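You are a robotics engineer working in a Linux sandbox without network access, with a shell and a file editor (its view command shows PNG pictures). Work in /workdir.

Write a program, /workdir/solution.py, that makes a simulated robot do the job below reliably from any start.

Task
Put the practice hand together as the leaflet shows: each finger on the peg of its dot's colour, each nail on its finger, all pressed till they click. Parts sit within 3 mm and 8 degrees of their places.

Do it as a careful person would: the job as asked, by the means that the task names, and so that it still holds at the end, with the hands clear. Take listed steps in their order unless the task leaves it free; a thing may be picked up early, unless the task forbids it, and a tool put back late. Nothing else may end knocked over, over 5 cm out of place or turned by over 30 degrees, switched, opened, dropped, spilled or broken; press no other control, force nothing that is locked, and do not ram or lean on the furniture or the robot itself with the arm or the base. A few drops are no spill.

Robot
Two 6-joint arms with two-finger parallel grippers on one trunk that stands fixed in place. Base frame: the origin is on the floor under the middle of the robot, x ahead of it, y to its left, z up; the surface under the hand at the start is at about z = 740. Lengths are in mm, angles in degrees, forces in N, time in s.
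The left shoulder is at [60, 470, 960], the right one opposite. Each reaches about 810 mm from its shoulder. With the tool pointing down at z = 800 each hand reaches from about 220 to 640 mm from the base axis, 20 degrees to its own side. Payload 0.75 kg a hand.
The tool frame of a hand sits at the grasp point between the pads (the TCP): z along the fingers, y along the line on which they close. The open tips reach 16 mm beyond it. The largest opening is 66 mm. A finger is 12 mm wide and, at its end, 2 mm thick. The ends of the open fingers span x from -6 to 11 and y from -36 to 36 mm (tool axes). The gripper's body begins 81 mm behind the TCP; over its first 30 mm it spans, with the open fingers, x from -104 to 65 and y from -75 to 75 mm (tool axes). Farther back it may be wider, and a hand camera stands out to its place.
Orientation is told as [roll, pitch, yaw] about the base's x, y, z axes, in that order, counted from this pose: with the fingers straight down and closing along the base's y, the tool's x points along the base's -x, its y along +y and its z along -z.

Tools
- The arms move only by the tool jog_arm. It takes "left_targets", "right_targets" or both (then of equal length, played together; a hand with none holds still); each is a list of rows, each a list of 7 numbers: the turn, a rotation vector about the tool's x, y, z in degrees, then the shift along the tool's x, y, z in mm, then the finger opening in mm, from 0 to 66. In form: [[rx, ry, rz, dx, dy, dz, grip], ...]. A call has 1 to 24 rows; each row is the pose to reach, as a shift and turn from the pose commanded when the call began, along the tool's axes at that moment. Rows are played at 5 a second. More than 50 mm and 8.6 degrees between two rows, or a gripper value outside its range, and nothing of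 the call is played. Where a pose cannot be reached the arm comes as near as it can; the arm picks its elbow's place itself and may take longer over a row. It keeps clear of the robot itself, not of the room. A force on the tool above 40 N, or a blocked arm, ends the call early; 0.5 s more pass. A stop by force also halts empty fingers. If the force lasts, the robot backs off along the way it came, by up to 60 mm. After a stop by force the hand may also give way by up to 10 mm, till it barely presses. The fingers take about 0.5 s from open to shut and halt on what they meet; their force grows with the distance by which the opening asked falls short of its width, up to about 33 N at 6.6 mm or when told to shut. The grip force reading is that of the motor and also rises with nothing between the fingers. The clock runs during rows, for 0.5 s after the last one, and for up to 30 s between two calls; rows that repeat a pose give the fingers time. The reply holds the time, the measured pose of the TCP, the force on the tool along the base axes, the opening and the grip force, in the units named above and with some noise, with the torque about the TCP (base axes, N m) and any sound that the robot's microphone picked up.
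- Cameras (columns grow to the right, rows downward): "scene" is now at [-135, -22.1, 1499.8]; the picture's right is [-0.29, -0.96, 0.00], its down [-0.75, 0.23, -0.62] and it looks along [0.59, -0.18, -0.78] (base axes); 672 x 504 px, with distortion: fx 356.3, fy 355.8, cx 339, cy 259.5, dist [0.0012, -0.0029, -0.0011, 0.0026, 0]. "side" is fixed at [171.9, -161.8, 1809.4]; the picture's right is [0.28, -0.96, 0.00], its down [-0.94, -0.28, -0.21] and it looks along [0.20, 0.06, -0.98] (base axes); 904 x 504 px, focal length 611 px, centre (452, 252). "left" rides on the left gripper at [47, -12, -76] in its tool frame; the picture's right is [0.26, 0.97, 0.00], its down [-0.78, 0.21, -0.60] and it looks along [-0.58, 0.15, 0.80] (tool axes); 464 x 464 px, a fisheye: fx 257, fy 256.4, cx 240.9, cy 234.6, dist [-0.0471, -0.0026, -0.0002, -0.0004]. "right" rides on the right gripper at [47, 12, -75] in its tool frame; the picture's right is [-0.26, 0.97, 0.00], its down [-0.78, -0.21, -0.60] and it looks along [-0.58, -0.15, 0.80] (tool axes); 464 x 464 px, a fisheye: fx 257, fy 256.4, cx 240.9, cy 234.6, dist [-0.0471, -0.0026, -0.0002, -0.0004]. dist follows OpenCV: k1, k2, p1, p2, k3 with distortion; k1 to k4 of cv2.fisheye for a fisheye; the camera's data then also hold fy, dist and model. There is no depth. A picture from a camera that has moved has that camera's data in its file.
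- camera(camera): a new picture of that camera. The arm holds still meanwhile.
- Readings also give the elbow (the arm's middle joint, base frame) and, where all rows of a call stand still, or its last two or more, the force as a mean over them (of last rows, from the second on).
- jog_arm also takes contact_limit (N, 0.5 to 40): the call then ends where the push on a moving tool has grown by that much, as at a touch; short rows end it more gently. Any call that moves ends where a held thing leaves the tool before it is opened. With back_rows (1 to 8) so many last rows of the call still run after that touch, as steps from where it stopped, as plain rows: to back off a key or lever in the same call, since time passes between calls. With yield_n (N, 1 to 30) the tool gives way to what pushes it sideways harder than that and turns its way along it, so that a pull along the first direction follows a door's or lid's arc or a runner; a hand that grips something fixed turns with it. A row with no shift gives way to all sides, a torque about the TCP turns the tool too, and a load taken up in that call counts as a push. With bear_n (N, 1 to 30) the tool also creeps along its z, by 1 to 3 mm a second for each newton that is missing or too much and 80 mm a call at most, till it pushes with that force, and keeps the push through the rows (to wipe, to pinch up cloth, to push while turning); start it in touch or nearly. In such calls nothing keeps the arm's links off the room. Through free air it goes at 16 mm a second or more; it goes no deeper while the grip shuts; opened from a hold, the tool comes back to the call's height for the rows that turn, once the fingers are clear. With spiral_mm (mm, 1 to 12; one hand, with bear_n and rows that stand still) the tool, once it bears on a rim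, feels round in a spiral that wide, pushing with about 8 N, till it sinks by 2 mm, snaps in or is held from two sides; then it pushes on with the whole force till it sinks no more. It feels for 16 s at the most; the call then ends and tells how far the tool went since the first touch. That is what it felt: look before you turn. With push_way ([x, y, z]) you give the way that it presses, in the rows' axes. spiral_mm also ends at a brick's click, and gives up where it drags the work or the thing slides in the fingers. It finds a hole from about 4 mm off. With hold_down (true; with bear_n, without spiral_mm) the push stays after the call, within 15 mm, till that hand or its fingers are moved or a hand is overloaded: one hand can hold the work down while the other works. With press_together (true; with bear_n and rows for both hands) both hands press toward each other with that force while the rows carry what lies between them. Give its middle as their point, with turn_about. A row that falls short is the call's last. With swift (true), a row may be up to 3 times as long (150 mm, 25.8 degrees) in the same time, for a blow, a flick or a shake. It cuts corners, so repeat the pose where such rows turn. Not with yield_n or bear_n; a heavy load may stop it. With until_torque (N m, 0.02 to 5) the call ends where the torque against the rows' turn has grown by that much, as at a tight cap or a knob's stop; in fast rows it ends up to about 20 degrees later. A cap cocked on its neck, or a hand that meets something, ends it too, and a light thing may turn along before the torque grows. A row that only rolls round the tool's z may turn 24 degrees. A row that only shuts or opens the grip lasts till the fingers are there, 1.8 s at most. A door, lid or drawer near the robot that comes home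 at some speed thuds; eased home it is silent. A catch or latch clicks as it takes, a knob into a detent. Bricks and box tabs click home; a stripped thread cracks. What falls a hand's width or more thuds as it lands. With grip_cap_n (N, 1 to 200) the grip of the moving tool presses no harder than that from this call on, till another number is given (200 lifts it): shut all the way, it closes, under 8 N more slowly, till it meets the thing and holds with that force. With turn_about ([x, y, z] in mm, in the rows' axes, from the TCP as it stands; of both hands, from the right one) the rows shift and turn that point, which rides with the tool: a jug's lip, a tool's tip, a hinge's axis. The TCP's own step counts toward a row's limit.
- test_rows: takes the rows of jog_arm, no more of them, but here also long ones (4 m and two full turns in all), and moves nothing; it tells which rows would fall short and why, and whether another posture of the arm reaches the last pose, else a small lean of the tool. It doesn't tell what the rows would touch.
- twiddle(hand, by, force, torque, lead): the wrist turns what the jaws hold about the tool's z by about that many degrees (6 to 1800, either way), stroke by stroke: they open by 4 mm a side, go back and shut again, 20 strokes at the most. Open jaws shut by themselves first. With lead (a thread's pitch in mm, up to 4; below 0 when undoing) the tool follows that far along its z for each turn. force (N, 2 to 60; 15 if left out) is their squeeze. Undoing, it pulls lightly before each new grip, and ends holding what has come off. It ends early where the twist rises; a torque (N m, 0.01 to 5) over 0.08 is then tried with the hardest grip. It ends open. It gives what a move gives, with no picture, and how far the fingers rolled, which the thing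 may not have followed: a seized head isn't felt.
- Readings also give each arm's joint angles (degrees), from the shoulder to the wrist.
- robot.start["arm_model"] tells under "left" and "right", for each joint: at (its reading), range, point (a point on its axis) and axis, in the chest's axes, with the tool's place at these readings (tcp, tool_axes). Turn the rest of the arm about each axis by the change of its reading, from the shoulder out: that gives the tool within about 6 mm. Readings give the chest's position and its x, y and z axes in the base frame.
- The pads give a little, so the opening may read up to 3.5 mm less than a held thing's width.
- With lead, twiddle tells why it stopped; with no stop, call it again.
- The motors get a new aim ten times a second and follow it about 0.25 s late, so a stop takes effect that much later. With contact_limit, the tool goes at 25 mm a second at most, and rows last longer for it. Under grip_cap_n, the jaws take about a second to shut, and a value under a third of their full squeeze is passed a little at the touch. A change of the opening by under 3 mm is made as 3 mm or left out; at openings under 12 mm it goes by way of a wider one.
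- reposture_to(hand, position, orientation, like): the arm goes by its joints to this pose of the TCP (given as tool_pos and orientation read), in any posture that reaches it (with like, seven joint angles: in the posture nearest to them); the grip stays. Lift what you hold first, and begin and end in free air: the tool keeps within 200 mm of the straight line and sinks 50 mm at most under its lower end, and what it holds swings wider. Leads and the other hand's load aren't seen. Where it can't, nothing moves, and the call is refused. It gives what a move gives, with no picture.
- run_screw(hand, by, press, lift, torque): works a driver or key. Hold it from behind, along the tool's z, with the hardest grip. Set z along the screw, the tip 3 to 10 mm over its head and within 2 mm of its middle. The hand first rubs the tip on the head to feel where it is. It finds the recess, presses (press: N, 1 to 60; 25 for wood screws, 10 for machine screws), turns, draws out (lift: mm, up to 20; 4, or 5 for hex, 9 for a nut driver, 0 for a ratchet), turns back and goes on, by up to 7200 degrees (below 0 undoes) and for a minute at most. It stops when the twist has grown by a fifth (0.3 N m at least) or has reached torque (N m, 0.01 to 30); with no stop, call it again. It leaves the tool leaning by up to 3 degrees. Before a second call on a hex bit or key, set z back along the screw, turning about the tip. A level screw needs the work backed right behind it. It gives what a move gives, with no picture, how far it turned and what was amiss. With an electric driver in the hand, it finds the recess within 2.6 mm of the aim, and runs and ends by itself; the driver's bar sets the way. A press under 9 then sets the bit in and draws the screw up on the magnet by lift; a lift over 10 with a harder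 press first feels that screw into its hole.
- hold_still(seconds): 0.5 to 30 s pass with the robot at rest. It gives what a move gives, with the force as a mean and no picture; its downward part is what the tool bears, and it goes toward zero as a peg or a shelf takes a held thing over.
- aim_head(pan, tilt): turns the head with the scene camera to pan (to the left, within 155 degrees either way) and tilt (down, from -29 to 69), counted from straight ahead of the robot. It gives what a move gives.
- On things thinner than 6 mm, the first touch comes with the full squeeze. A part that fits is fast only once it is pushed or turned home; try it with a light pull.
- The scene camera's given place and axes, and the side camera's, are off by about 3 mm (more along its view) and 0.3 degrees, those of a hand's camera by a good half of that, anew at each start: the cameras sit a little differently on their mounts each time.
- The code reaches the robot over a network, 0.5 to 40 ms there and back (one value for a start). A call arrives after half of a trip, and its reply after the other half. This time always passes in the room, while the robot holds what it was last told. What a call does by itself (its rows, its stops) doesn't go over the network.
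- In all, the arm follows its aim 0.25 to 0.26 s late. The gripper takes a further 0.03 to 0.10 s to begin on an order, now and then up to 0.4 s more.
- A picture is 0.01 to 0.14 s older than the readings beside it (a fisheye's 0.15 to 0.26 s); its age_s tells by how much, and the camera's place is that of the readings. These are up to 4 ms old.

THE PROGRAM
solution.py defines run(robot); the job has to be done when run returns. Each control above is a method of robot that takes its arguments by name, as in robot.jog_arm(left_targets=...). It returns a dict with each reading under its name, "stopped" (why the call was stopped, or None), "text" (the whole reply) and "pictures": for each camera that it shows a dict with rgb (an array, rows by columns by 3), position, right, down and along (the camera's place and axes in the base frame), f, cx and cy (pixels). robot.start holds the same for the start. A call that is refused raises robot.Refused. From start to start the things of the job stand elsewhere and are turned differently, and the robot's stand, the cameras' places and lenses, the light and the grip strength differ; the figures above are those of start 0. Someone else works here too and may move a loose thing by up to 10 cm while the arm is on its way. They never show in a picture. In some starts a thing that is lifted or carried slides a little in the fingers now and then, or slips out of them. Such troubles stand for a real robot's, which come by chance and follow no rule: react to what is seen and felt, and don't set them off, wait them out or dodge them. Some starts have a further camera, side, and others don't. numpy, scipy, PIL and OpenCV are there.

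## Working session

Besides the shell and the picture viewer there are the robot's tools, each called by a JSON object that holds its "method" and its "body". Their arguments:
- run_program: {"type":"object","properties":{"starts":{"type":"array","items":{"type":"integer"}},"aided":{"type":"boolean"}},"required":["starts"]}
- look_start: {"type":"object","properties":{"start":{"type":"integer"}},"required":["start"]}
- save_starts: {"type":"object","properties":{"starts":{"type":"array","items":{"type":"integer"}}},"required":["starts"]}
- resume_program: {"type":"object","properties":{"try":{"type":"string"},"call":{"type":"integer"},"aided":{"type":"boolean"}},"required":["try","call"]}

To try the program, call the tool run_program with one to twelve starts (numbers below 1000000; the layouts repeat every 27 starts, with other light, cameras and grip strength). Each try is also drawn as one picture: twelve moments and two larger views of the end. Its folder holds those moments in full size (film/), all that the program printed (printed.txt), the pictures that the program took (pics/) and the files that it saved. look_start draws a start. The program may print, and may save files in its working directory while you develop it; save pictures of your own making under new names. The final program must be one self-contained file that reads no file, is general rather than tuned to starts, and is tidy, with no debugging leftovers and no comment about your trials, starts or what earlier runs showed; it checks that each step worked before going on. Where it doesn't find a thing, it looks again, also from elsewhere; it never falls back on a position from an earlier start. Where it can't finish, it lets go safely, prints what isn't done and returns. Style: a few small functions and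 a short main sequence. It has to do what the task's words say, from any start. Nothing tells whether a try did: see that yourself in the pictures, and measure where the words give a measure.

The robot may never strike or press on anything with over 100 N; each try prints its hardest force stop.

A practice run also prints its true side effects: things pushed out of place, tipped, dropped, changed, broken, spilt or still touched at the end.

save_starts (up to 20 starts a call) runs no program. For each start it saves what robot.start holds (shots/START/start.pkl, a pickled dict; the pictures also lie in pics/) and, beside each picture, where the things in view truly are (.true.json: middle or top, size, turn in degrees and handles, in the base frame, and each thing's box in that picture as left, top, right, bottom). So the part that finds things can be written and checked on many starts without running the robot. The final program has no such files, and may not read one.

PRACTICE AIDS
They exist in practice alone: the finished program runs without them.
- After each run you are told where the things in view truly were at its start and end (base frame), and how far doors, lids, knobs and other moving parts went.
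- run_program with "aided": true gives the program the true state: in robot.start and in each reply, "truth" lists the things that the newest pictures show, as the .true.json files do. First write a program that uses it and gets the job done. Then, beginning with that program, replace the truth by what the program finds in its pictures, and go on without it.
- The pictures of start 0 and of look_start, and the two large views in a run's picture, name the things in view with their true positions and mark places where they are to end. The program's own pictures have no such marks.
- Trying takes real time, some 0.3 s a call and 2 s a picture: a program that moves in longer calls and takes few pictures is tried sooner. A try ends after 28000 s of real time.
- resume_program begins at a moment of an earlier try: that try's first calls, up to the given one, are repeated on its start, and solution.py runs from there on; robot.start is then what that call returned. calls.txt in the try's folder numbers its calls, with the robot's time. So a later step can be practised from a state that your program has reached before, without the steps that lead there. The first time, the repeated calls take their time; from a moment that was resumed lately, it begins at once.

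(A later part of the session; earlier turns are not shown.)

```bash
cd /workdir; wc -l *.py; cat f_job.py
```

```text
   210 a_geo.py
   159 b_see.py
    52 ba.py
   208 c_arm.py
    36 cam.py
    56 d_find.py
    97 dev.py
   142 e_bench.py
   317 f_job.py
   108 fit.py
    32 kin.py
    30 lib0.py
   114 model.py
     6 ov.py
    14 sheet.py
  1189 solution.py
    19 t1.py
    46 t10.py
    28 t2.py
    14 t3.py
    23 t4.py
    18 t5.py
    24 t6.py
    33 t7.py
    10 t8.py
    35 t9.py
     9 vis.py
    79 x1.py
    56 x2.py
    14 x3.py
    39 x4.py
     9 x5.py
    13 x6.py
    60 x7.py
    11 x8.py
    41 x9.py
     7 zoom.py
  3358 total
# ---------------------------------------------------------- taking the parts

def grip_at(along, height, turn=0, pitch=0, roll=0):
    """The tool's pose in a part's frame, the tips of the jaws at a given place."""
    return twist(along, 0, height, rz=turn) @ twist(ry=pitch) @ twist(rx=roll) @ twist(PAD_X, 0, TIP_Z) @ DOWN


FINGER_GRIP, NAIL_GRIP = grip_at(-28, 4), grip_at(-1, -1)


def middle_of(name, pose):
    return pose @ twist(-FINGERS[name][0] / 2)


def has_dot(view, name, pose):
    return view.shows(FINGERS[name][4], place(pose, DOT))


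def locate_finger(bench, name):
    """Look at the loose fingers from close by, the likeliest first, till the right dot shows."""
    length = FINGERS[name][0]

    def unlikeliness(patch):
        known = name in bench.last_seen and norm(patch[0][:2, 3] - bench.last_seen[name][:2, 3]) < 30
        return -1 if known else abs(patch[1] - length - 5)

    for spot, _ in sorted(bench.loose, key=unlikeliness):
        arm = bench.use(bench.right if norm(spot[:2, 3] - bench.right.shoulder[:2]) < 680 else bench.left)
        arm.grip = 66
        bench.travel(arm, bench.lookout(arm, spot[:3, 3]))
        view = arm.look()
        for (middle, _), turn in itertools.product(skin_patches(flatten(view)), (0, 180)):
            if norm(middle[:2, 3] - spot[:2, 3]) < 120:
                guess = middle @ twist(rz=turn) @ twist(length / 2)
                pose, share = view.fit(SHAPES[name], guess, (6, 6, 2, .3, .3, 8), (8, 6, 4, 2, 2))
                if share > .7 and has_dot(view, name, pose):
                    bench.last_seen[name] = middle_of(name, pose)
                    return level(pose)
    raise Trouble("the %s finger is not to be seen" % name)


def take_hold(arm, pose, grip, widths, lifts):
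    """Go down the last bit, shut the jaws on a part and lift it gently."""
    arm.creep(pose @ grip, .7)
    arm.open(0)
    if not widths[0] < arm.width < widths[1]:
        raise Trouble("the jaws missed the part")
    arm.hold, start = inv(arm.pose) @ pose, arm.pose
    for height in lifts:
        arm.move(twist(z=height) @ start, .4, .2)


def pick_finger(bench, arm, name, pose, grip, opening):
    arm.grip = opening
    bench.travel(arm, arm.drawn_in(pose @ grip @ twist(z=-45)))
    for back, span in ((35, 15), (18, 4)):
        arm.move(pose @ grip @ twist(z=-back), last=.3)
        view = arm.look()
        pose, share = view.fit(SHAPES[name], view.search(SHAPES[name], pose, span, (-4, 0, 4)), (5, 5, 3, .3, .3, 5))
        if share < .6:
            raise Trouble("the %s finger is not where it was" % name)
        pose = level(pose)
    take_hold(arm, pose, grip, (10, 23), (10,))


def ready_for_fitting(bench, pose, but, stretch=585, margin=0):
    """Whether the right hand can take a finger that lies so by its root, from straight above."""
    tool = pose @ FINGER_GRIP
    return (bench.right.stretch(tool) < stretch and bench.fits(tool, 30, but, margin)
            and bench.right.reaches(tool, stretch))


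def plan_relay(bench, name, pose):
    """An arm, its grip on an awkward finger before and after shutting, its opening and a better spot."""
    length, here = FINGERS[name][0], middle_of(name, pose)
    body = at_height(np.array(list(itertools.product(np.linspace(0, -length, 6), (-9, 9)))), 5)
    spots = [twist(x, y, TABLE, rz=turn) for x in range(260, 540, 30) for y in range(-210, 130, 30)
             for turn in range(-120, 150, 30)]
    spots = [spot for spot in spots if bench.right.stretch(spot @ FINGER_GRIP) < 565
             and bench.free(place(spot, body), here, 18) and bench.fits(spot @ FINGER_GRIP, 30, here, 12)]
    spots.sort(key=lambda spot: norm(untwist(inv(pose) @ spot) * (1, 1, 0, 0, 0, .5)))
    ways = itertools.product((length * -.45, -15, 22 - length), (0, 180), (0, 15, -15, 30, -30, -42),
                             (0, 8, -8, 16, -16), (0, 15, -15, 30, -30))
    for along, turn, pitch, roll, skew in sorted(ways, key=lambda w: abs(w[2]) / 25 + abs(w[3]) / 8 + abs(w[4]) / 15
                                                 + abs(w[0] / length + .45) * 2):
        opening = 30 + abs(skew) / 4
        height = 3 + (5 * abs(pitch) + 13 * abs(roll)) / 60
        grip, shut = grip_at(along, height, turn + skew, pitch, roll), grip_at(along, height, turn, pitch, roll)
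        for arm in (bench.right, bench.left):
            if arm.stretch(pose @ grip) < 585 and bench.fits(pose @ grip, opening, here) and arm.reaches(pose @ grip):
                for spot in spots:
                    if (arm.stretch(spot @ shut) < 580 and bench.fits(spot @ shut, opening, here, 6)
                            and arm.reaches(spot @ shut) and bench.right.reaches(spot @ FINGER_GRIP)):
                        return arm, grip, shut, opening, spot
    raise Trouble("the %s finger lies out of reach" % name)


def relay(bench, name, pose):
    """Lay a finger down where the right hand can take it well."""
    arm, grip, shut, opening, spot = plan_relay(bench, name, pose)
    pick_finger(bench, bench.use(arm), name, pose, grip, opening)
    bench.travel(arm, twist(z=25) @ spot @ shut)
    arm.move(twist(z=6) @ spot @ shut, last=.5)
    arm.move(spot @ shut, .4, .2)
    arm.hold = None
    arm.open(30)
    arm.move(arm.pose @ twist(z=-30), 1, .5)
    bench.last_seen[name] = middle_of(name, spot)
    bench.loose = [patch for patch in bench.loose if norm(patch[0][:2, 3] - middle_of(name, pose)[:2, 3]) > 30]
    bench.loose.append((middle_of(name, spot), FINGERS[name][0] + 5))


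def fetch_finger(bench, name):
    for _ in range(3):
        pose = locate_finger(bench, name)
        if ready_for_fitting(bench, pose, middle_of(name, pose)):
            return pick_finger(bench, bench.use(bench.right), name, pose, FINGER_GRIP, 30)
        relay(bench, name, pose)
    raise Trouble("the %s finger does not come to lie well" % name)


def find_holder(bench, view, span=0):
    """Correct the holder's pose from a close view, and learn the order of the nails on it."""
    holder = bench.holder
    if span:
        holder = view.search(holder_shape(())[:1], holder, span, (-4, 0, 4), 2)
    if bench.rack is None:
        seen = [view.colours(place(holder @ post, NAIL_TOP)) for post in POSTS]
        bench.rack = min(itertools.permutations(NAILS), key=lambda rack: sum(c[name] for c, name in zip(seen, rack)))
    shape = holder_shape([name if name not in bench.mounted else None for name in bench.rack])
    holder, share = view.fit(shape, view.search(shape, holder, 4, (-2, 0, 2), 1), (5, 5, 4 if span else 1, .3, .3, 3))
    if share < .6:
        raise Trouble("the nail holder is not where it was")
    bench.holder = level(holder)


def fetch_nail(bench, name):
    if bench.holder is None:
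        raise Trouble("the nail holder is not to be seen")
    arm = bench.use(bench.right)
    arm.grip = 28
    bench.travel(arm, arm.drawn_in(twist(z=35) @ bench.holder @ NAIL_GRIP))
    find_holder(bench, arm.look(), 16)
    post = POSTS[bench.rack.index(name)]
    for height in (22, 9):
        arm.move(twist(z=height) @ bench.holder @ post @ NAIL_GRIP, last=.3)
        view = arm.look()
        find_holder(bench, view)
        if not view.shows(name, place(bench.holder @ post, NAIL_TOP)):
            raise Trouble("the %s nail is not on its post" % name)
    take_hold(arm, bench.holder @ post, NAIL_GRIP, (10, 22), (4, 9, 16))


# --------------------------------------------------------- fitting the parts

def find_hand(bench, view, span=0):
    """Correct the base's pose from a close view."""
    hand, base = bench.hand(), bench.base
    if span:
        base = view.fit(hand, view.search(hand, base, span, (-3, 0, 3), 2), (5, 5, 4, .3, .3, 3), (8, 6, 4, 3))[0]
    base, share = view.fit(hand, level(base), (2, 2, 2, .2, .2, .6))
    if share < .6:
        raise Trouble("the base is not where it was")
    bench.base = base


def find_play(bench, view, finger):
    """Note how far a finger is turned on its peg."""
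    peg = twist(-ROOT_TO_PEG)
    pose, share = view.fit(moved(SHAPES[finger], inv(peg)), bench.base @ bench.mounted[finger] @ peg,
                           (.3, .3, .1, .1, .1, 1.5), (6, 4, 3, 2))
    if share > .55:
        slot = place(inv(bench.seat(finger) @ peg) @ pose, (ROOT_TO_PEG + TIP_TO_SLOT - FINGERS[finger][0], 0, 0))
        bench.mounted[finger] = SEATS[finger] @ peg @ twist(rz=np.degrees(slot[1] / slot[0])) @ inv(peg)


def sight(bench, name, span=0):
    """Look at the held part and at its seat: the part's shift and turn from there."""
    arm = bench.right
    view = arm.look()
    doubt = (3, .7, 1.5, 1.5, 3, 1) if name in FINGERS else (3, 1, .6, 1, 3, 1)
    pose, share = view.fit(SHAPES[name], arm.pose @ arm.hold, doubt, (10, 6, 4, 3, 2, 2))
    if share < .55:
        raise Trouble("the part is not where it was in the jaws")
    arm.hold = inv(arm.pose) @ pose
    view.hiding += moved(SHAPES[name], pose, 3)
    find_hand(bench, view, span)
    if name in NAILS:
        find_play(bench, view, NAILS[name][0])
    return untwist(inv(bench.seat(name)) @ pose)


def lower_into_place(bench, name):
    """Bring the held part over its seat by sight, then lower it till its peg or tab is well in."""
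    arm = bench.right
    hover, steps, inside = (6.5, (4.5, 2.5, 1), 2.6) if name in FINGERS else (9.5, (6, 3.5, 1), 4.2)

    def tool(height):
        return twist(z=height) @ bench.seat(name) @ inv(arm.hold)

    def gap():
        return arm.pose[2, 3] - tool(0)[2, 3]

    bench.travel(arm, arm.drawn_in(tool(42)))
    sight(bench, name, 14)
    arm.move(arm.drawn_in(tool(24)), last=.3)
    sight(bench, name)
    arm.creep(tool(hover + 4), 1)
    sight(bench, name)
    for _ in range(12):
        arm.creep(tool(hover), .4)
        miss = sight(bench, name)
        if norm(miss[:2]) < 1 and abs(miss[5]) < 1:
            for height in steps:
                if gap() < height + 4.5:
                    arm.move(tool(height), .3, .15, touching=True)
            if gap() > inside:
                arm.press([6]) if name in FINGERS else arm.feel()
            miss = sight(bench, name)
            if miss[2] < inside and norm(miss[:2]) < 2.5:
                return
            arm.rise(hover + 1 - miss[2])
    raise Trouble("the part does not go into its seat")


def let_go(arm, name):
    arm.hold = None
    arm.open(arm.width + 4.5)
    arm.move(twist(z=20 if name in FINGERS else 12) @ arm.pose, .6, .3)


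def press_home(bench, name):
    """Press on a part with the tips of the shut jaws."""
    arm = bench.right
    tool = bench.seat(name) @ (grip_at(-ROOT_TO_PEG, 17.5) if name in FINGERS else grip_at(-1, 4))
    arm.open(0)
    arm.creep(twist(z=4) @ tool, .8)
    arm.move(tool, .3, .15, touching=True)
    arm.press(range(8, 50, 6))
    arm.rise(8)


def is_in_place(bench, name):
    """Look down on a part's seat, and note the part as mounted if it is there."""
    arm = bench.right
    arm.grip = 50
    bench.mounted.pop(name, None)
    over = arm.drawn_in(bench.seat(name) @ grip_at(-25, 40))
    bench.travel(arm, over) if norm(over[:2, 3] - arm.pose[:2, 3]) > 45 else arm.move(over)
    view = arm.look()
    jaws = view.hiding
    view.hiding = jaws + moved(SHAPES[name], bench.seat(name), 3)
    find_hand(bench, view, 6)
    if name in NAILS:
        find_play(bench, view, NAILS[name][0])
    view.hiding = jaws
    pose, share = view.fit(SHAPES[name], bench.seat(name), (2, 2, 1, 1, 1, 3))
    miss = untwist(inv(bench.seat(name)) @ pose)
    if share < .55 or norm(miss[:3]) > 2.8 or norm(miss[3:]) > 7:
        return False
    bench.mounted[name] = inv(bench.base) @ bench.seat(name)
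    if name in FINGERS:
        find_play(bench, view, name)
    return True


def click_home(bench, name):
    """Press till a click has been heard for each part; one that came loose meanwhile is pressed again."""
    others = sorted(bench.mounted, key=lambda other: (other in NAILS, other != NAILS.get(name, [name])[0]))
    for part in [name] + [other for other in others if other != name] + [name]:
        if bench.link.clicks >= len(bench.mounted):
            return True
        if is_in_place(bench, part):
            press_home(bench, part)
    return bench.link.clicks >= len(bench.mounted)


def back_off(bench):
    for arm in (bench.right, bench.left):
        if arm.pose[2, 3] < CRUISE:
            arm.relax()
            arm.play([arm.joints_for(arm.drawn_in(twist(z=30) @ arm.pose)) + arm.lead])


def assemble(bench, name):
    arm, released = bench.right, False
    for attempt in range(7):
        try:
            if attempt:
                back_off(bench)
            if attempt or name in FINGERS or name == next(iter(NAILS)):
                bench.survey()
            if not released:
                if arm.hold is None:
                    (fetch_finger if name in FINGERS else fetch_nail)(bench, name)
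                lower_into_place(bench, name)
                released = True
                let_go(arm, name)
                if bench.link.clicks <= len(bench.mounted):
                    press_home(bench, name)
            if is_in_place(bench, name):
                return click_home(bench, name)
            released = False
        except Trouble as trouble:
            print("%s: %s" % (name, trouble))
    return False


def run(robot):
    bench = Bench(robot)
    for name in SHAPES:
        if not assemble(bench, name):
            print("not done:", name)
            break
    bench.park(bench.right)
```

```bash
cd /workdir; cat a_geo.py b_see.py
```

```text
"""Put the practice hand together: five fingers on their pegs, then five nails.

Poses are 4 x 4 matrices, lengths mm, angles degrees. Things are found by
fitting their outlines to the hand cameras' pictures.
"""
import itertools

import cv2
import numpy as np
from numpy.linalg import inv, norm
from scipy.optimize import least_squares
from scipy.spatial.transform import Rotation

TABLE = 740.0
PLATE = 14.0
PAD_X, TIP_Z = 3.3, 16.3
DOWN = np.diag([-1.0, 1.0, -1.0, 1.0])


class Trouble(Exception):
    """A step did not work."""


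# ---------------------------------------------------------------- geometry

def twist(x=0, y=0, z=0, rx=0, ry=0, rz=0):
    pose = np.eye(4)
    pose[:3, :3] = cv2.Rodrigues(np.radians([rx, ry, rz]))[0]
    pose[:3, 3] = x, y, z
    return pose


def untwist(pose):
    return np.r_[pose[:3, 3], Rotation.from_matrix(pose[:3, :3]).as_rotvec(degrees=True)]


def place(pose, points):
    return np.asarray(points, float) @ pose[:3, :3].T + pose[:3, 3]


def frame(axes, origin):
    pose = np.eye(4)
    u, _, v = np.linalg.svd(np.array(axes, float).T)
    pose[:3, :3], pose[:3, 3] = u @ v, origin
    return pose


def level(pose):
    return twist(*pose[:3, 3], rz=heading(pose))


def unit(v):
    return v / np.maximum(norm(v, axis=-1, keepdims=True), 1e-12)


def heading(pose):
    return np.degrees(np.arctan2(pose[1, 0], pose[0, 0]))


def wrap(angle):
    return (angle + 180) % 360 - 180


# ------------------------------------------------------------------ shapes

GREY, SKIN = np.ones(3) / 3, np.array([1, 0, -1.0])

# each of red, green and blue over their mean
COLOURS = {"white": (1.03, 1, .97), "yellow": (1.55, 1.22, .22), "green": (.62, 1.53, .85), "blue": (.5, .85, 1.65),
           "orange": (1.85, .82, .33), "pink": (1.36, .72, .91), "red": (1.93, .47, .59), "teal": (.33, 1.3, 1.36),
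           "purple": (1, .6, 1.4), "skin": (1.3, .95, .74), "shade": (1.51, .92, .57)}
# length, half widths (root, nail bed, tip), seat on the plate (x, y, turn), peg colour, dot colour, its contrast
FINGERS = {
    "thumb": (63.0, (10.37, 9.46, 9.08), (31.0, 54.85, -58.4), GREY, "white", (-.7, 0, 1)),
    "index": (76.8, (9.07, 8.16, 7.67), (-16.33, 24.3, -20.2), (.5, .5, -1), "yellow", (0, .7, -1)),
    "middle": (88.7, (9.11, 8.22, 7.69), (-21.18, 1.7, -3.8), (-.7, 1, -.3), "green", (-1, .6, 0)),
    "ring": (81.9, (8.84, 8.0, 7.47), (-19.42, -21.4, 11.9), (-1, 0, 1), "blue", (-1, 0, .7)),
    "little": (66.8, (7.94, 7.25, 6.57), (-11.57, -43.05, 28.1), (1, -.4, -.6), "orange", (.7, -.6, -.6)),
}
# its finger, half width, contrast
NAILS = {
    "white": ("middle", 8.0, (-1, .8, 2)),
    "pink": ("index", 8.0, (1, -1, 0)),
    "red": ("thumb", 9.27, (1, -.7, -.5)),
    "teal": ("little", 6.76, (-1, .5, .5)),
    "purple": ("ring", 7.56, (.2, -1, .7)),
}
ROOT_TO_PEG, TIP_TO_SLOT, BED = 14.45, 12.1, 11.57
DOT, NAIL_TOP = (-10.6, 0, 17.0), (-6, 0, 4)


class Piece:
    """A convex body. Its edge is sought where `colour` falls off; it hides pieces of no higher layer."""

    def __init__(self, corners, colour=None, layer=1.0):
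        self.corners = np.vstack(corners).astype(float)
        self.colour = None if colour is None else np.array(colour, np.float32)
        self.layer = layer

    def moved(self, pose, lift=0):
        return Piece([place(pose, self.corners)], self.colour, self.layer + lift)


def at_height(outline, z):
    return np.c_[outline, np.full(len(outline), z)]


def across(x, section):
    return np.c_[np.zeros(len(section)) + x, section]


def oblong(a, b, z, radius=0):
    t = np.linspace(0, np.pi / 2, 6 if radius else 1)
    corner = np.c_[a - radius + radius * np.cos(t), b - radius + radius * np.sin(t)]
    return at_height(np.vstack([corner * s for s in itertools.product((1, -1), repeat=2)]), z)


def oval(a, b, power=2):
    t = np.arange(32) * np.pi / 16
    circle = np.c_[np.cos(t), np.sin(t)]
    return np.sign(circle) * np.abs(circle) ** (2 / power) * (a, b)


def seat_on_base(name):
    if name in NAILS:
        return seat_on_base(NAILS[name][0]) @ seat_on_finger(name)
    x, y, turn = FINGERS[name][2]
    return twist(x, y, .9, rz=turn)


def seat_on_finger(name):
    return twist(TIP_TO_SLOT - FINGERS[NAILS[name][0]][0] - .45, 0, BED + .2)


def base_shape():
    """Origin: the middle of the plate's top; x towards the wrist."""
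    palm = []
    for x, y, z, a, b, skew, bow in [
            (-19.2, -6.5, 7.8, 39.1, 5.1, 1.1, 9.8), (-9.8, -8.7, 8.0, 42.1, 13.5, 2.5, 2.6),
            (-7.8, -8.9, 8.1, 42.4, 17.2, 2.6, 3.6), (16.0, -8.2, 8.9, 44.7, 19.7, -1.0, -2.1),
            (40.4, -8.1, 10.1, 43.8, 21.1, 0.0, -4.9), (67.1, -6.7, 12.0, 39.5, 21.2, -1.5, -2.5),
            (91.1, -4.1, 14.1, 28.1, 20.4, 1.0, -0.3)]:
        u, v = oval(1, b, 3.36).T
        palm.append(np.c_[x - skew * u + bow * u * u, y + a * u, np.maximum(z + v, 0)])
    wrist = oval(29.0, 19.2, 2.62) + (-4.2, 17.5)
    stump = [place(twist(x, y, z, rz=turn), across(0, oval(a, b, 3.53))) for x, y, z, a, b, turn in
             [(32.9, 53.5, 8.8, 10.5, 8.3, -58), (52.7, 19.3, 13.8, 21.9, 11.2, -46.3)]]
    pegs = [Piece([oblong(10.43, 2.42, -.9), oblong(10.43, 2.42, 7)], FINGERS[name][3])
            .moved(seat_on_base(name) @ twist(-ROOT_TO_PEG)) for name in FINGERS]
    return moved([Piece([oblong(125, 125, 0, 17.8), oblong(125, 125, -12, 17.8)], -GREY, 0),
                  Piece(palm, SKIN), Piece(stump, SKIN), Piece([across(75, wrist), across(116, wrist)], SKIN),
                  Piece([across(116, wrist * 1.04), across(124, wrist * 1.04)])], np.diag([.991] * 3 + [1])) + pegs


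def finger_shape(name):
    """Origin: under the root; the tip lies towards -x."""
    length, (root, bed, tip), *_, dot = FINGERS[name]
    t = np.linspace(-np.pi / 2, np.pi / 2, 13)

    def ring(x, a, height, inset=0):
        return across(x, oval(a - inset, height / 2 - inset, 3.36) + (0, height / 2))

    def plan(k, z):
        end = np.c_[-length + tip * (.954 - (k - .046) * np.cos(t)), tip * k * np.sin(t)]
        return at_height(np.vstack([end, [(22 - length, bed * k), (22 - length, -bed * k)]]), z)

    return [Piece([ring(0, root, 17.68, 1.2), ring(-1.5, root, 17.68), ring(19.5 - length, bed, 15.1)], SKIN),
            Piece([plan(.6, 0), plan(.9, 1.5), plan(1, 5), plan(1, BED - 1.44), plan(.915, BED)], SKIN),
            Piece([at_height(oval(4.07, 4.07), 0) + DOT], dot, 1.5),
            Piece([oblong(3.62, 1.73, BED) + (TIP_TO_SLOT - length, 0, 0)], -GREY, 1.5)]


def nail_shape(name):
    """Origin: on the underside at the tab; x towards the finger's root."""
    _, half, colour = NAILS[name]
    shell = []
    for x, w, h in [(-19.2, .145, 2.19), (-18.4, .352, 3.35), (-16.1, .627, 4.19), (-11.6, .889, 4.17),
                    (-5.7, .997, 4.07), (.35, 1, 3.95), (5.35, .888, 3.48), (7.3, .676, 3.23), (8.1, .455, 1.96)]:
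        shell += [across(x, oval(w * half, h - 1.54, 1.86)[:17] + (0, 1.54)), [(x, w * half, 0), (x, -w * half, 0)]]
    return [Piece(shell, colour)]


def jaw_shape(width, colour=None):
    """Both jaws, in the tool frame."""
    jaw = np.array([(-1.8, 0, 16.3), (8.4, .1, 16.3), (0, 2, 16.3), (8, 2.6, 16.3), (16.7, 10.3, -19),
                    (17.8, 23.8, -32.8), (-26.9, 7.1, -52.6), (1.4, 50.6, -60.7), (29.2, 23.1, -48.9),
                    (16.3, 44.6, -49.3), (-12.4, 8.4, -76.9), (1.6, 30.7, -77.1), (16.1, 38.4, -64.5),
                    (15.9, 10.4, -33.1)]) + (0, width / 2, 0)
    return [Piece([part * (1, side, 1)], colour, 9) for side in (1, -1) for part in (jaw[:8], jaw[6:])]


def moved(shape, pose, lift=0):
    return [piece.moved(pose, lift) for piece in shape]


def holder_shape(rack):
    """The strip with its posts and the nails that are on them. Origin: on the middle post."""
    shape = [Piece([oblong(23.7, 104.6, -18.8)], GREY, 0), Piece([oblong(3, 110, -19) - (24, 0, 0)], None, 0)]
    for name, post in zip(rack, POSTS):
        top = nail_shape(name) if name else [Piece([oblong(3.6, 1.7, 0)], -GREY)]
        shape += moved([Piece([oblong(6, 4, -19), oblong(6, 4, 0)], None, .5)] + top, post)
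    return shape


BASE = base_shape()
SHAPES = {**{name: finger_shape(name) for name in FINGERS}, **{name: nail_shape(name) for name in NAILS}}
SEATS = {name: seat_on_base(name) for name in SHAPES}
POSTS = [twist(y=y) for y in range(-80, 81, 40)]


# ------------------------------------------------------------------ seeing

def rim(points):
    """The points of a convex body that make up its outline, in order."""
    rays = unit(points)
    axis = unit(rays.mean(0))
    for _ in range(20):
        widest = rays[(rays @ axis).argmin()]
        if widest @ axis > .1:
            break
        axis = unit(axis + .2 * widest)
    side = unit(np.cross(axis, (.3, .5, .1)))
    flat = points @ np.array([side, np.cross(axis, side)]).T / np.maximum(points @ axis, 1e-3)[:, None]
    return points[cv2.convexHull(flat.astype(np.float32), returnPoints=False)[:, 0]]


def cone(outline):
    """Inward normals of the planes through the camera and an outline's sides."""
    normals = unit(np.cross(outline, np.roll(outline, -1, 0)))
    return normals * np.sign((normals @ outline.mean(0)).sum())


class View:
    """A picture, the pose of its camera, and what is known to stand in its way."""

    def __init__(self, picture):
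        self.pose = frame([picture[k] for k in ("right", "down", "along")], picture["position"])
        self.focal = np.array([picture["f"], picture.get("fy", picture["f"])])
        self.centre = np.array([picture["cx"], picture["cy"]])
        self.dist = np.array(picture.get("dist", np.zeros(5)), float)
        self.fisheye = picture.get("model") == "fisheye"
        self.hiding = []
        image = picture["rgb"].astype(np.float32)
        some = image[::4, ::4].reshape(-1, 3)
        light = some.mean(1)
        grey = some[(light > 45) & (light < 220) & (np.ptp(some, axis=1) < .25 * light)]
        self.image = image / np.median(grey / grey.mean(1, keepdims=True), 0) if len(grey) > 50 else image

    def project(self, points):
        """Pixels of points given in the camera's frame."""
        k = self.dist
        if self.fisheye:
            r = norm(points[..., :2], axis=-1, keepdims=True) + 1e-12
            t = np.arctan2(r, points[..., 2:])
            flat = points[..., :2] / r * t * np.polyval([*k[3::-1], 1], t * t)
        else:
            flat = points[..., :2] / points[..., 2:]
            r = (flat * flat).sum(-1, keepdims=True)
            flat = flat * (np.polyval([k[4], k[1], k[0], 1], r) + 2 * flat @ k[[3, 2], None]) + r * k[[3, 2]]
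        return flat * self.focal + self.centre

    def pixels(self, points):
        return self.project(place(inv(self.pose), points))

    def look_up(self, pixels, image=None):
        image = self.image if image is None else image
        return cv2.remap(image, pixels.astype(np.float32), None, cv2.INTER_LINEAR)

    def colours(self, point):
        """How far the colour at a point is from each of those that are known."""
        rgb = np.median(self.look_up(self.pixels(point + at_height(oval(1.5, 1.5), 0))[None])[0], 0) + 1
        return {name: norm(rgb / rgb.mean() - colour) for name, colour in COLOURS.items()}

    def shows(self, colour, point):
        distances = self.colours(point)
        return min(distances, key=distances.get) == colour

    def in_sight(self, points, pixels):
        size = self.image.shape[1::-1]
        ahead = unit(points)[..., 2] > (.5 if self.fisheye else .1)
        return ahead & (pixels > 4).all(-1) & (pixels < np.subtract(size, 5)).all(-1)

    def outline(self, shape, pose, gap=3.0):
        """Unhidden points on a shape's outline: own coordinates, pixels, outward normals, colours."""
        camera = inv(self.pose)
        pieces = moved(shape, camera @ pose) + moved(self.hiding, camera)
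        rims = [rim(piece.corners) for piece in pieces]
        cones = [cone(corners) for corners in rims]
        found = [(np.zeros((0, 3)), np.zeros((0, 2)), np.zeros((0, 2)), np.zeros((0, 3)))]
        for k, piece in enumerate(shape):
            if piece.colour is None:
                continue
            a, b = rims[k], np.roll(rims[k], -1, 0)
            arcs = np.arccos(np.clip((unit(a) * unit(b)).sum(1), -1, 1))
            ends = np.cumsum(arcs)
            count = max(8, int(ends[-1] * self.focal[0] / gap))
            along = (np.arange(count) + .5) * ends[-1] / count
            side = np.searchsorted(ends, along)
            left = ends[side] - along
            near_a = np.sin(left) / norm(a[side], axis=1)
            near_b = np.sin(arcs[side] - left) / norm(b[side], axis=1)
            points = a[side] + (near_b / (near_a + near_b))[:, None] * (b - a)[side]
            rays, inward = unit(points), cones[k][side]
            pixels = self.project(points)
            normals = unit(self.project(rays + 1e-3 * np.cross(inward, rays)) - pixels)[:, ::-1] * (1, -1)
            normals *= np.sign(((self.project(rays - 1e-3 * inward) - pixels) * normals).sum(1))[:, None]
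            seen = self.in_sight(points, pixels)
            for m, other in enumerate(pieces):
                if m != k and other.layer >= piece.layer:
                    seen &= (rays @ cones[m].T).min(1) < -(4 if other.layer > 8 else 2) / self.focal[0]
            found.append((place(inv(camera @ pose), points[seen]), pixels[seen], normals[seen],
                          np.tile(piece.colour, (seen.sum(), 1))))
        return [np.vstack(column) for column in zip(*found)]

    def edges(self, pixels, normals, colours, reach):
        """How far out along each normal the nearest clear edge lies, and whether there is one."""
        steps = np.arange(-reach - 1, reach + 1.01, .5)
        line = pixels[:, None] + steps[:, None] * normals[:, None]
        sideways = normals[:, None, ::-1] * (-1, 1)
        value = (sum(self.look_up(line + k * sideways) for k in (-1, 0, 1)) * colours[:, None]).sum(2) / 3
        fall, steps = (value[:, :-4] + value[:, 1:-3] - value[:, 3:-1] - value[:, 4:]) / 3, steps[2:-2]
        rows = np.arange(len(fall))
        best = np.clip((fall * np.exp(-.5 * (steps / reach) ** 2)).argmax(1), 1, len(steps) - 2)
        for _ in range(2):
            best = np.clip(best + fall[rows[:, None], best[:, None] + (-1, 0, 1)].argmax(1) - 1, 1, len(steps) - 2)
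        before, peak, after = (fall[rows, best + k] for k in (-1, 0, 1))
        finer = np.clip(.5 * (before - after) / np.minimum(before - 2 * peak + after, -1e-6), -1, 1)
        return steps[best] + .5 * finer, (peak >= np.maximum(before, after)) & (peak > 5)

    def fit(self, shape, guess, doubt, reaches=(6, 4, 3, 2, 2)):
        """The pose that lays a shape's outline on the picture, and the share of the outline that agrees."""
        pose, camera, firmness = guess, inv(self.pose), np.diag(1 / np.square(doubt))
        nudges = [twist(*row) for row in np.eye(6) * .01]
        for reach in reaches:
            points, pixels, normals, colours = self.outline(shape, pose)
            if len(points) < 12:
                return guess, 0.0
            offsets, clear = self.edges(pixels, normals, colours, reach)

            def misses(trial):
                return (((self.project(place(camera @ trial, points)) - pixels) * normals).sum(1) - offsets)[clear]

            for round_ in range(4):
                miss = misses(pose)
                slope = np.array([misses(pose @ nudge) - miss for nudge in nudges]) / .01
                weighted = slope / (1 + (miss / max(.4, reach / (3 + 2 * round_))) ** 2)
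                pull = weighted @ miss + firmness @ untwist(inv(guess) @ pose)
                pose = pose @ twist(*-np.linalg.solve(weighted @ slope.T + firmness, pull))
        return pose, (np.abs(misses(pose)) < 1).sum() / len(points)

    def search(self, shape, guess, span, turns=(0,), step=1.5):
        """The best of a grid of level poses round a guess."""
        grid = np.arange(-span, span + .1, step)
        shifts = at_height(np.array(list(itertools.product(grid, grid))), 0)
        soft = cv2.GaussianBlur(self.image, (0, 0), 1.5)
        middle = np.vstack([piece.corners for piece in shape]).mean(0)
        best = (-np.inf, guess)
        for turn in turns:
            pose = guess @ twist(*middle, rz=turn) @ twist(*-middle)
            points, _, normals, colours = self.outline(shape, pose, 7)
            if len(points):
                pixels = self.pixels(place(pose, points + shifts[:, None]))
                fall = self.look_up(pixels - 2.5 * normals, soft) - self.look_up(pixels + 2.5 * normals, soft)
                score = np.clip((fall * colours).sum(2), -10, 25).sum(1) / (len(points) + 10)
                if score.max() > best[0]:
                    best = score.max(), pose @ twist(*shifts[score.argmax()])
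        return best[1]
```

```bash
cd /workdir; cat c_arm.py d_find.py
```

```text
# ------------------------------------------------------------------ moving

class Link:
    """The robot's controls. It counts the parts heard to click in, less those heard to come loose."""

    def __init__(self, robot):
        self.robot, self.start, self.clicks = robot, robot.start, 0

    def call(self, control, **arguments):
        try:
            reply = getattr(self.robot, control)(**arguments)
        except self.robot.Refused as refusal:
            raise Trouble("refused: %s" % refusal)
        sounds = " ".join(line for line in reply["text"].splitlines() if line.startswith("heard"))
        self.clicks += sounds.count("snap") - sounds.count("pop")
        return reply

    def picture(self, camera):
        return View(self.call("camera", camera=camera)["pictures"][camera])


class Arm:
    """One arm: its kinematics, the errors of its joint readings and the slack of its joints."""

    JOINTS = [0, 1, 3, 4, 5, 6]
    STIFFNESS = np.array([260, 260, 315, 85, 85, 85]) * 1000 * np.radians(1) ** 2

    def __init__(self, link, name):
        self.link, self.name = link, name
        start, model = link.start, link.start["arm_model"][name]
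        chest = frame(start["chest axes"], start["chest position"])
        self.zero = np.array(model["at"])[self.JOINTS]
        self.limits = np.array(model["range"])[self.JOINTS].T
        self.points = place(chest, model["point"])[self.JOINTS]
        self.axes = unit(np.array(model["axis"])[self.JOINTS] @ chest[:3, :3].T)
        self.home = chest @ frame(model["tool_axes"], model["tcp"])
        self.shoulder = self.points[1]
        self.read(start)
        self.aim, self.grip = self.q, 66.0
        self.mount = inv(self.forward(self.q)) @ View(start["pictures"][name]).pose
        self.offset, self.lead = np.zeros(6), np.array([0, -.5, 0, 0, 0, 0])
        self.slack = np.array([.1, .85, .25, .2, .1, .1])
        self.hold, self.calibrated = None, False

    def forward(self, q, slopes=False):
        pose, points, axes = np.eye(4), [], []
        for point, axis, angle in zip(self.points, self.axes, q - self.zero):
            points.append(place(pose, point))
            axes.append(pose[:3, :3] @ axis)
            turn = twist(*point, *axis * angle)
            turn[:3, 3] = place(turn, -point)
            pose = pose @ turn
        pose = pose @ self.home
        if slopes:
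            return pose, np.c_[np.radians(np.cross(axes, pose[:3, 3] - points)), axes].T
        return pose

    def solve(self, goal, q=None):
        """Joint angles for a pose; without a first guess, those of the elbow-up posture."""
        if q is None:
            wrist = place(goal, (0, 0, -200)) - self.shoulder
            bearing = np.degrees(np.arctan2(wrist[1], wrist[0])) * self.axes[0, 2]
            q = np.array([bearing, 20, 80, 0, 80, wrap(bearing - heading(goal @ DOWN) * self.axes[0, 2])])
        scale = np.array([1, 1, 1, 3.5, 3.5, 3.5])
        for _ in range(40):
            pose, slope = self.forward(q, True)
            error = np.r_[goal[:3, 3] - pose[:3, 3], untwist(goal @ inv(pose))[3:]] * scale
            if norm(error) < 1e-3:
                break
            slope = slope * scale[:, None]
            step = np.linalg.solve(slope.T @ slope + 1e-3 * np.eye(6), slope.T @ error)
            q = q + step * min(1, 20 / np.abs(step).max())
        return q

    def read(self, reply):
        self.reply = reply
        pose = twist(*reply[self.name + "_tool_pos"])
        pose[:3, :3] = Rotation.from_euler("xyz", reply[self.name + "_orientation"], degrees=True).as_matrix()
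        self.q = self.solve(pose @ DOWN, np.array(reply[self.name + "_joint angles"])[self.JOINTS])
        self.width = reply[self.name + "_gripper_width"]
        self.force = np.array(reply[self.name + "_force"])

    @property
    def pose(self):
        return self.forward(self.q + self.offset)

    def play(self, aims, rest=1):
        """Send the motors through these joint angles, the tool going straight from one to the next."""
        path, last = [], self.aim
        for aim in aims:
            a, b = self.forward(last)[:3, 3], self.forward(aim)[:3, 3]
            turn = max(norm(self.forward(q, True)[1][3:] @ (aim - last)) for q in np.linspace(last, aim, 3))
            count = int(max(norm(b - a) / 46, turn / 8)) + 1
            for share in np.arange(1, count + 1) / count:
                path.append(self.forward(last + (aim - last) * share))
                path[-1][:3, 3] = a + (b - a) * share
            last = aim
        path += path[-1:] * rest
        for first in range(0, len(path), 24):
            poses, origin = path[first:first + 24], inv(self.forward(self.aim))
            if not self.jog([np.roll(untwist(origin @ pose), 3) for pose in poses]):
                return False
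            self.aim = self.solve(poses[-1], self.q)
        return True

    def jog(self, rows, **options):
        """Play rows; whether they ran to their end."""
        targets = [[*map(float, row), float(self.grip)] for row in rows]
        self.read(self.link.call("jog_arm", **{self.name + "_targets": targets}, **options))
        if self.reply["stopped"]:
            self.aim = self.q
        if self.hold is not None and self.width < 9:
            self.hold = None
            raise Trouble("the part slipped out of the jaws")
        return not self.reply["stopped"]

    def stretch(self, pose):
        return norm(place(pose, (0, 0, -200)) - self.shoulder)

    def reaches(self, pose, stretch=585):
        """Whether a pose lies comfortably inside the arm's range."""
        if not 200 < self.stretch(pose) < stretch:
            return False
        q = self.solve(pose)
        return (norm(untwist(inv(pose) @ self.forward(q))) < .1 and q[4] > 20 and abs(q[3]) < 70
                and (np.abs(q - self.limits) > (5, 3, 5, 10, 10, 15)).all() and (q == q.clip(*self.limits)).all())

    def drawn_in(self, pose):
        """A pose, brought nearer to the shoulder if it is out of reach."""
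        out = place(pose, (0, 0, -200)) - self.shoulder
        excess = max(0, norm(out[:2]) - np.sqrt(585 ** 2 - out[2] ** 2))
        return twist(*-unit(out[:2]) * excess) @ pose

    def joints_for(self, goal):
        near = norm(untwist(inv(self.pose) @ goal)[3:]) < 20 and norm(self.pose[:3, 3] - goal[:3, 3]) < 100
        q = self.solve(goal, self.q + self.offset if near else None)
        if norm(untwist(inv(goal) @ self.forward(q))) > .1 or q[2] < 8:
            raise Trouble("a pose is out of reach")
        return q - self.offset

    def move(self, goal, pace=99.0, last=1.0, via=(), touching=False):
        """Go straight to a pose, taking up the joints' slack first; pace and last step in degrees a row."""
        stations = [self.q] + [self.joints_for(pose) for pose in via]
        start, q = stations[-1], self.joints_for(goal)
        way = np.clip((q - start) / .1, -1, 1)
        lead = self.lead + way * self.slack
        aims = [station + self.lead for station in stations[1:] for _ in range(2)]
        aims += list(np.linspace(self.aim, start + lead, 4 if pace < 2 else 2)[1:])
        total = left = np.abs(q - start).max() + 1e-6
        while left > 0:
            left = max(0, left - min(pace, max(last, .45 * left)))
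            aims.append(q + lead - (q - start) * left / total)
        if not self.play(aims):
            raise Trouble("the %s arm met something" % self.name)
        short = np.clip(q - self.q, -.6, .6) * (np.abs(q - start) > .1) * (not touching)
        self.lead = np.clip(self.lead + .35 * short, -2, 2)
        self.slack = np.clip(self.slack + .2 * way * short, .05, (.4, 1.5, .7, .4, .4, .4))

    def creep(self, goal, within=.5, point=(0, 0, TIP_Z)):
        """Move slowly, again and again, till a point of the tool is where it should be."""
        for _ in range(5):
            miss = place(self.pose, point) - place(goal, point)
            if norm(miss * (1, 1, .6)) < within and norm(untwist(inv(goal) @ self.pose)[3:]) < 1:
                break
            self.move(goal, .6, .12)

    def bearing(self, force):
        """The turn of each motor's aim that adds a force along the base axes."""
        return self.forward(self.q, True)[1][:3].T @ force / self.STIFFNESS

    def press(self, forces):
        """Push straight down, harder and harder, till something clicks."""
        start, clicks = self.aim, self.link.clicks
        for force in forces:
            steady = self.play([start + self.bearing((0, 0, less - force)) for less in (3, 0)], 2)
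            if self.link.clicks > clicks or not steady:
                break
        self.play([self.q + self.lead])

    def feel(self):
        """Bear down lightly and feel round for a hole."""
        if self.jog(np.zeros((3, 6)), bear_n=7, spiral_mm=3):
            self.relax()

    def relax(self):
        """Aim the motors at where the arm is."""
        pose = self.forward(self.q + self.lead) @ DOWN
        turn = Rotation.from_matrix(pose[:3, :3]).as_euler("xyz", degrees=True)
        aim = self.q + self.lead
        self.read(self.link.call("reposture_to", hand=self.name, position=pose[:3, 3].tolist(),
                                 orientation=turn.tolist(), like=list(self.reply[self.name + "_joint angles"])))
        self.aim = aim

    def rise(self, height):
        self.move(twist(z=height) @ self.pose, .6, .2, touching=True)

    def open(self, width):
        self.grip = width
        if not self.jog(np.zeros((4, 6))):
            raise Trouble("the jaws met something")

    def look(self):
        view = self.link.picture(self.name)
        view.pose = self.pose @ self.mount
        view.hiding = moved(jaw_shape(self.width), self.pose)
        return view


# ----------------------------------------------------------------- finding

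STEP = 2.0
GRID = np.stack(np.meshgrid(np.arange(180, 860, STEP), np.arange(-900, 480, STEP), indexing="ij"), -1)


def flatten(view):
    """A picture laid flat on the table."""
    points = place(inv(view.pose), np.dstack([GRID, np.full(GRID.shape[:2], TABLE + 9)]))
    pixels = view.project(points)
    return view.look_up(pixels) * view.in_sight(points, pixels)[..., None]


def patches(mask):
    mask = cv2.morphologyEx(mask.astype(np.uint8), cv2.MORPH_CLOSE, np.ones((3, 3)))
    rims = cv2.findContours(mask, cv2.RETR_EXTERNAL, cv2.CHAIN_APPROX_NONE)[0]
    return [GRID[c[:, 0, 1], c[:, 0, 0]].astype(np.float32) for c in rims if len(c) > 12]


def skin_patches(flat):
    """The pose of the middle, and the length, of each patch of skin that is a finger's size."""
    red, green, blue = flat.transpose(2, 0, 1)
    found = []
    for patch in patches((red - blue > .22 * flat.mean(2) + 6) & (green > blue)):
        middle, (a, b), turn = cv2.minAreaRect(patch)
        if 22 < max(a, b) < 115 and 9 < min(a, b) < 42:
            found.append((twist(*middle, TABLE, rz=turn + 90 * (b > a)), max(a, b)))
    return found


def rectangle(light, depth, width):
    """Where a map best steps up into a rectangle on all four sides: the step, and the pose."""
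    best = (-np.inf, None)
    a, b = round(depth / STEP / 2), round(width / STEP / 2)
    for turn in range(-60, 61, 3):
        warp = cv2.getRotationMatrix2D(np.array(light.shape[::-1]) / 2, -turn, 1) + [[0, 0, 0], [0, 0, 150]]
        turned = cv2.warpAffine(light, warp, (light.shape[1], light.shape[0] + 300), borderMode=cv2.BORDER_REPLICATE)
        bands = (cv2.blur(turned, (2 * b - 5, 3)), a, 0), (cv2.blur(turned, (3, 2 * a - 5)), b, 1)
        steps = np.min([np.roll(band, side * (half - 3), axis) - np.roll(band, side * (half + 3), axis)
                        for band, half, axis in bands for side in (1, -1)], 0)
        _, step, _, cell = cv2.minMaxLoc(steps)
        if step > best[0]:
            cell = cv2.invertAffineTransform(warp) @ (*cell, 1)
            best = step, twist(*GRID[0, 0] + cell[::-1] * STEP, TABLE, rz=turn)
    return best


def leaflet_foot(light):
    """The middle of the standing leaflet's front edge; x points behind it."""
    for patch in sorted(patches((light > 1.3) & (GRID[..., 0] > 450)), key=cv2.contourArea)[::-1]:
        left, right = (patch[(patch @ (-1.5, side)).argmax()] for side in (1, -1))
        if 350 < norm(left - right) < 480:
            return twist(*(left + right) / 2, TABLE, rz=np.degrees(np.arctan2(*(left - right) * (-1, 1))))
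    return None
```

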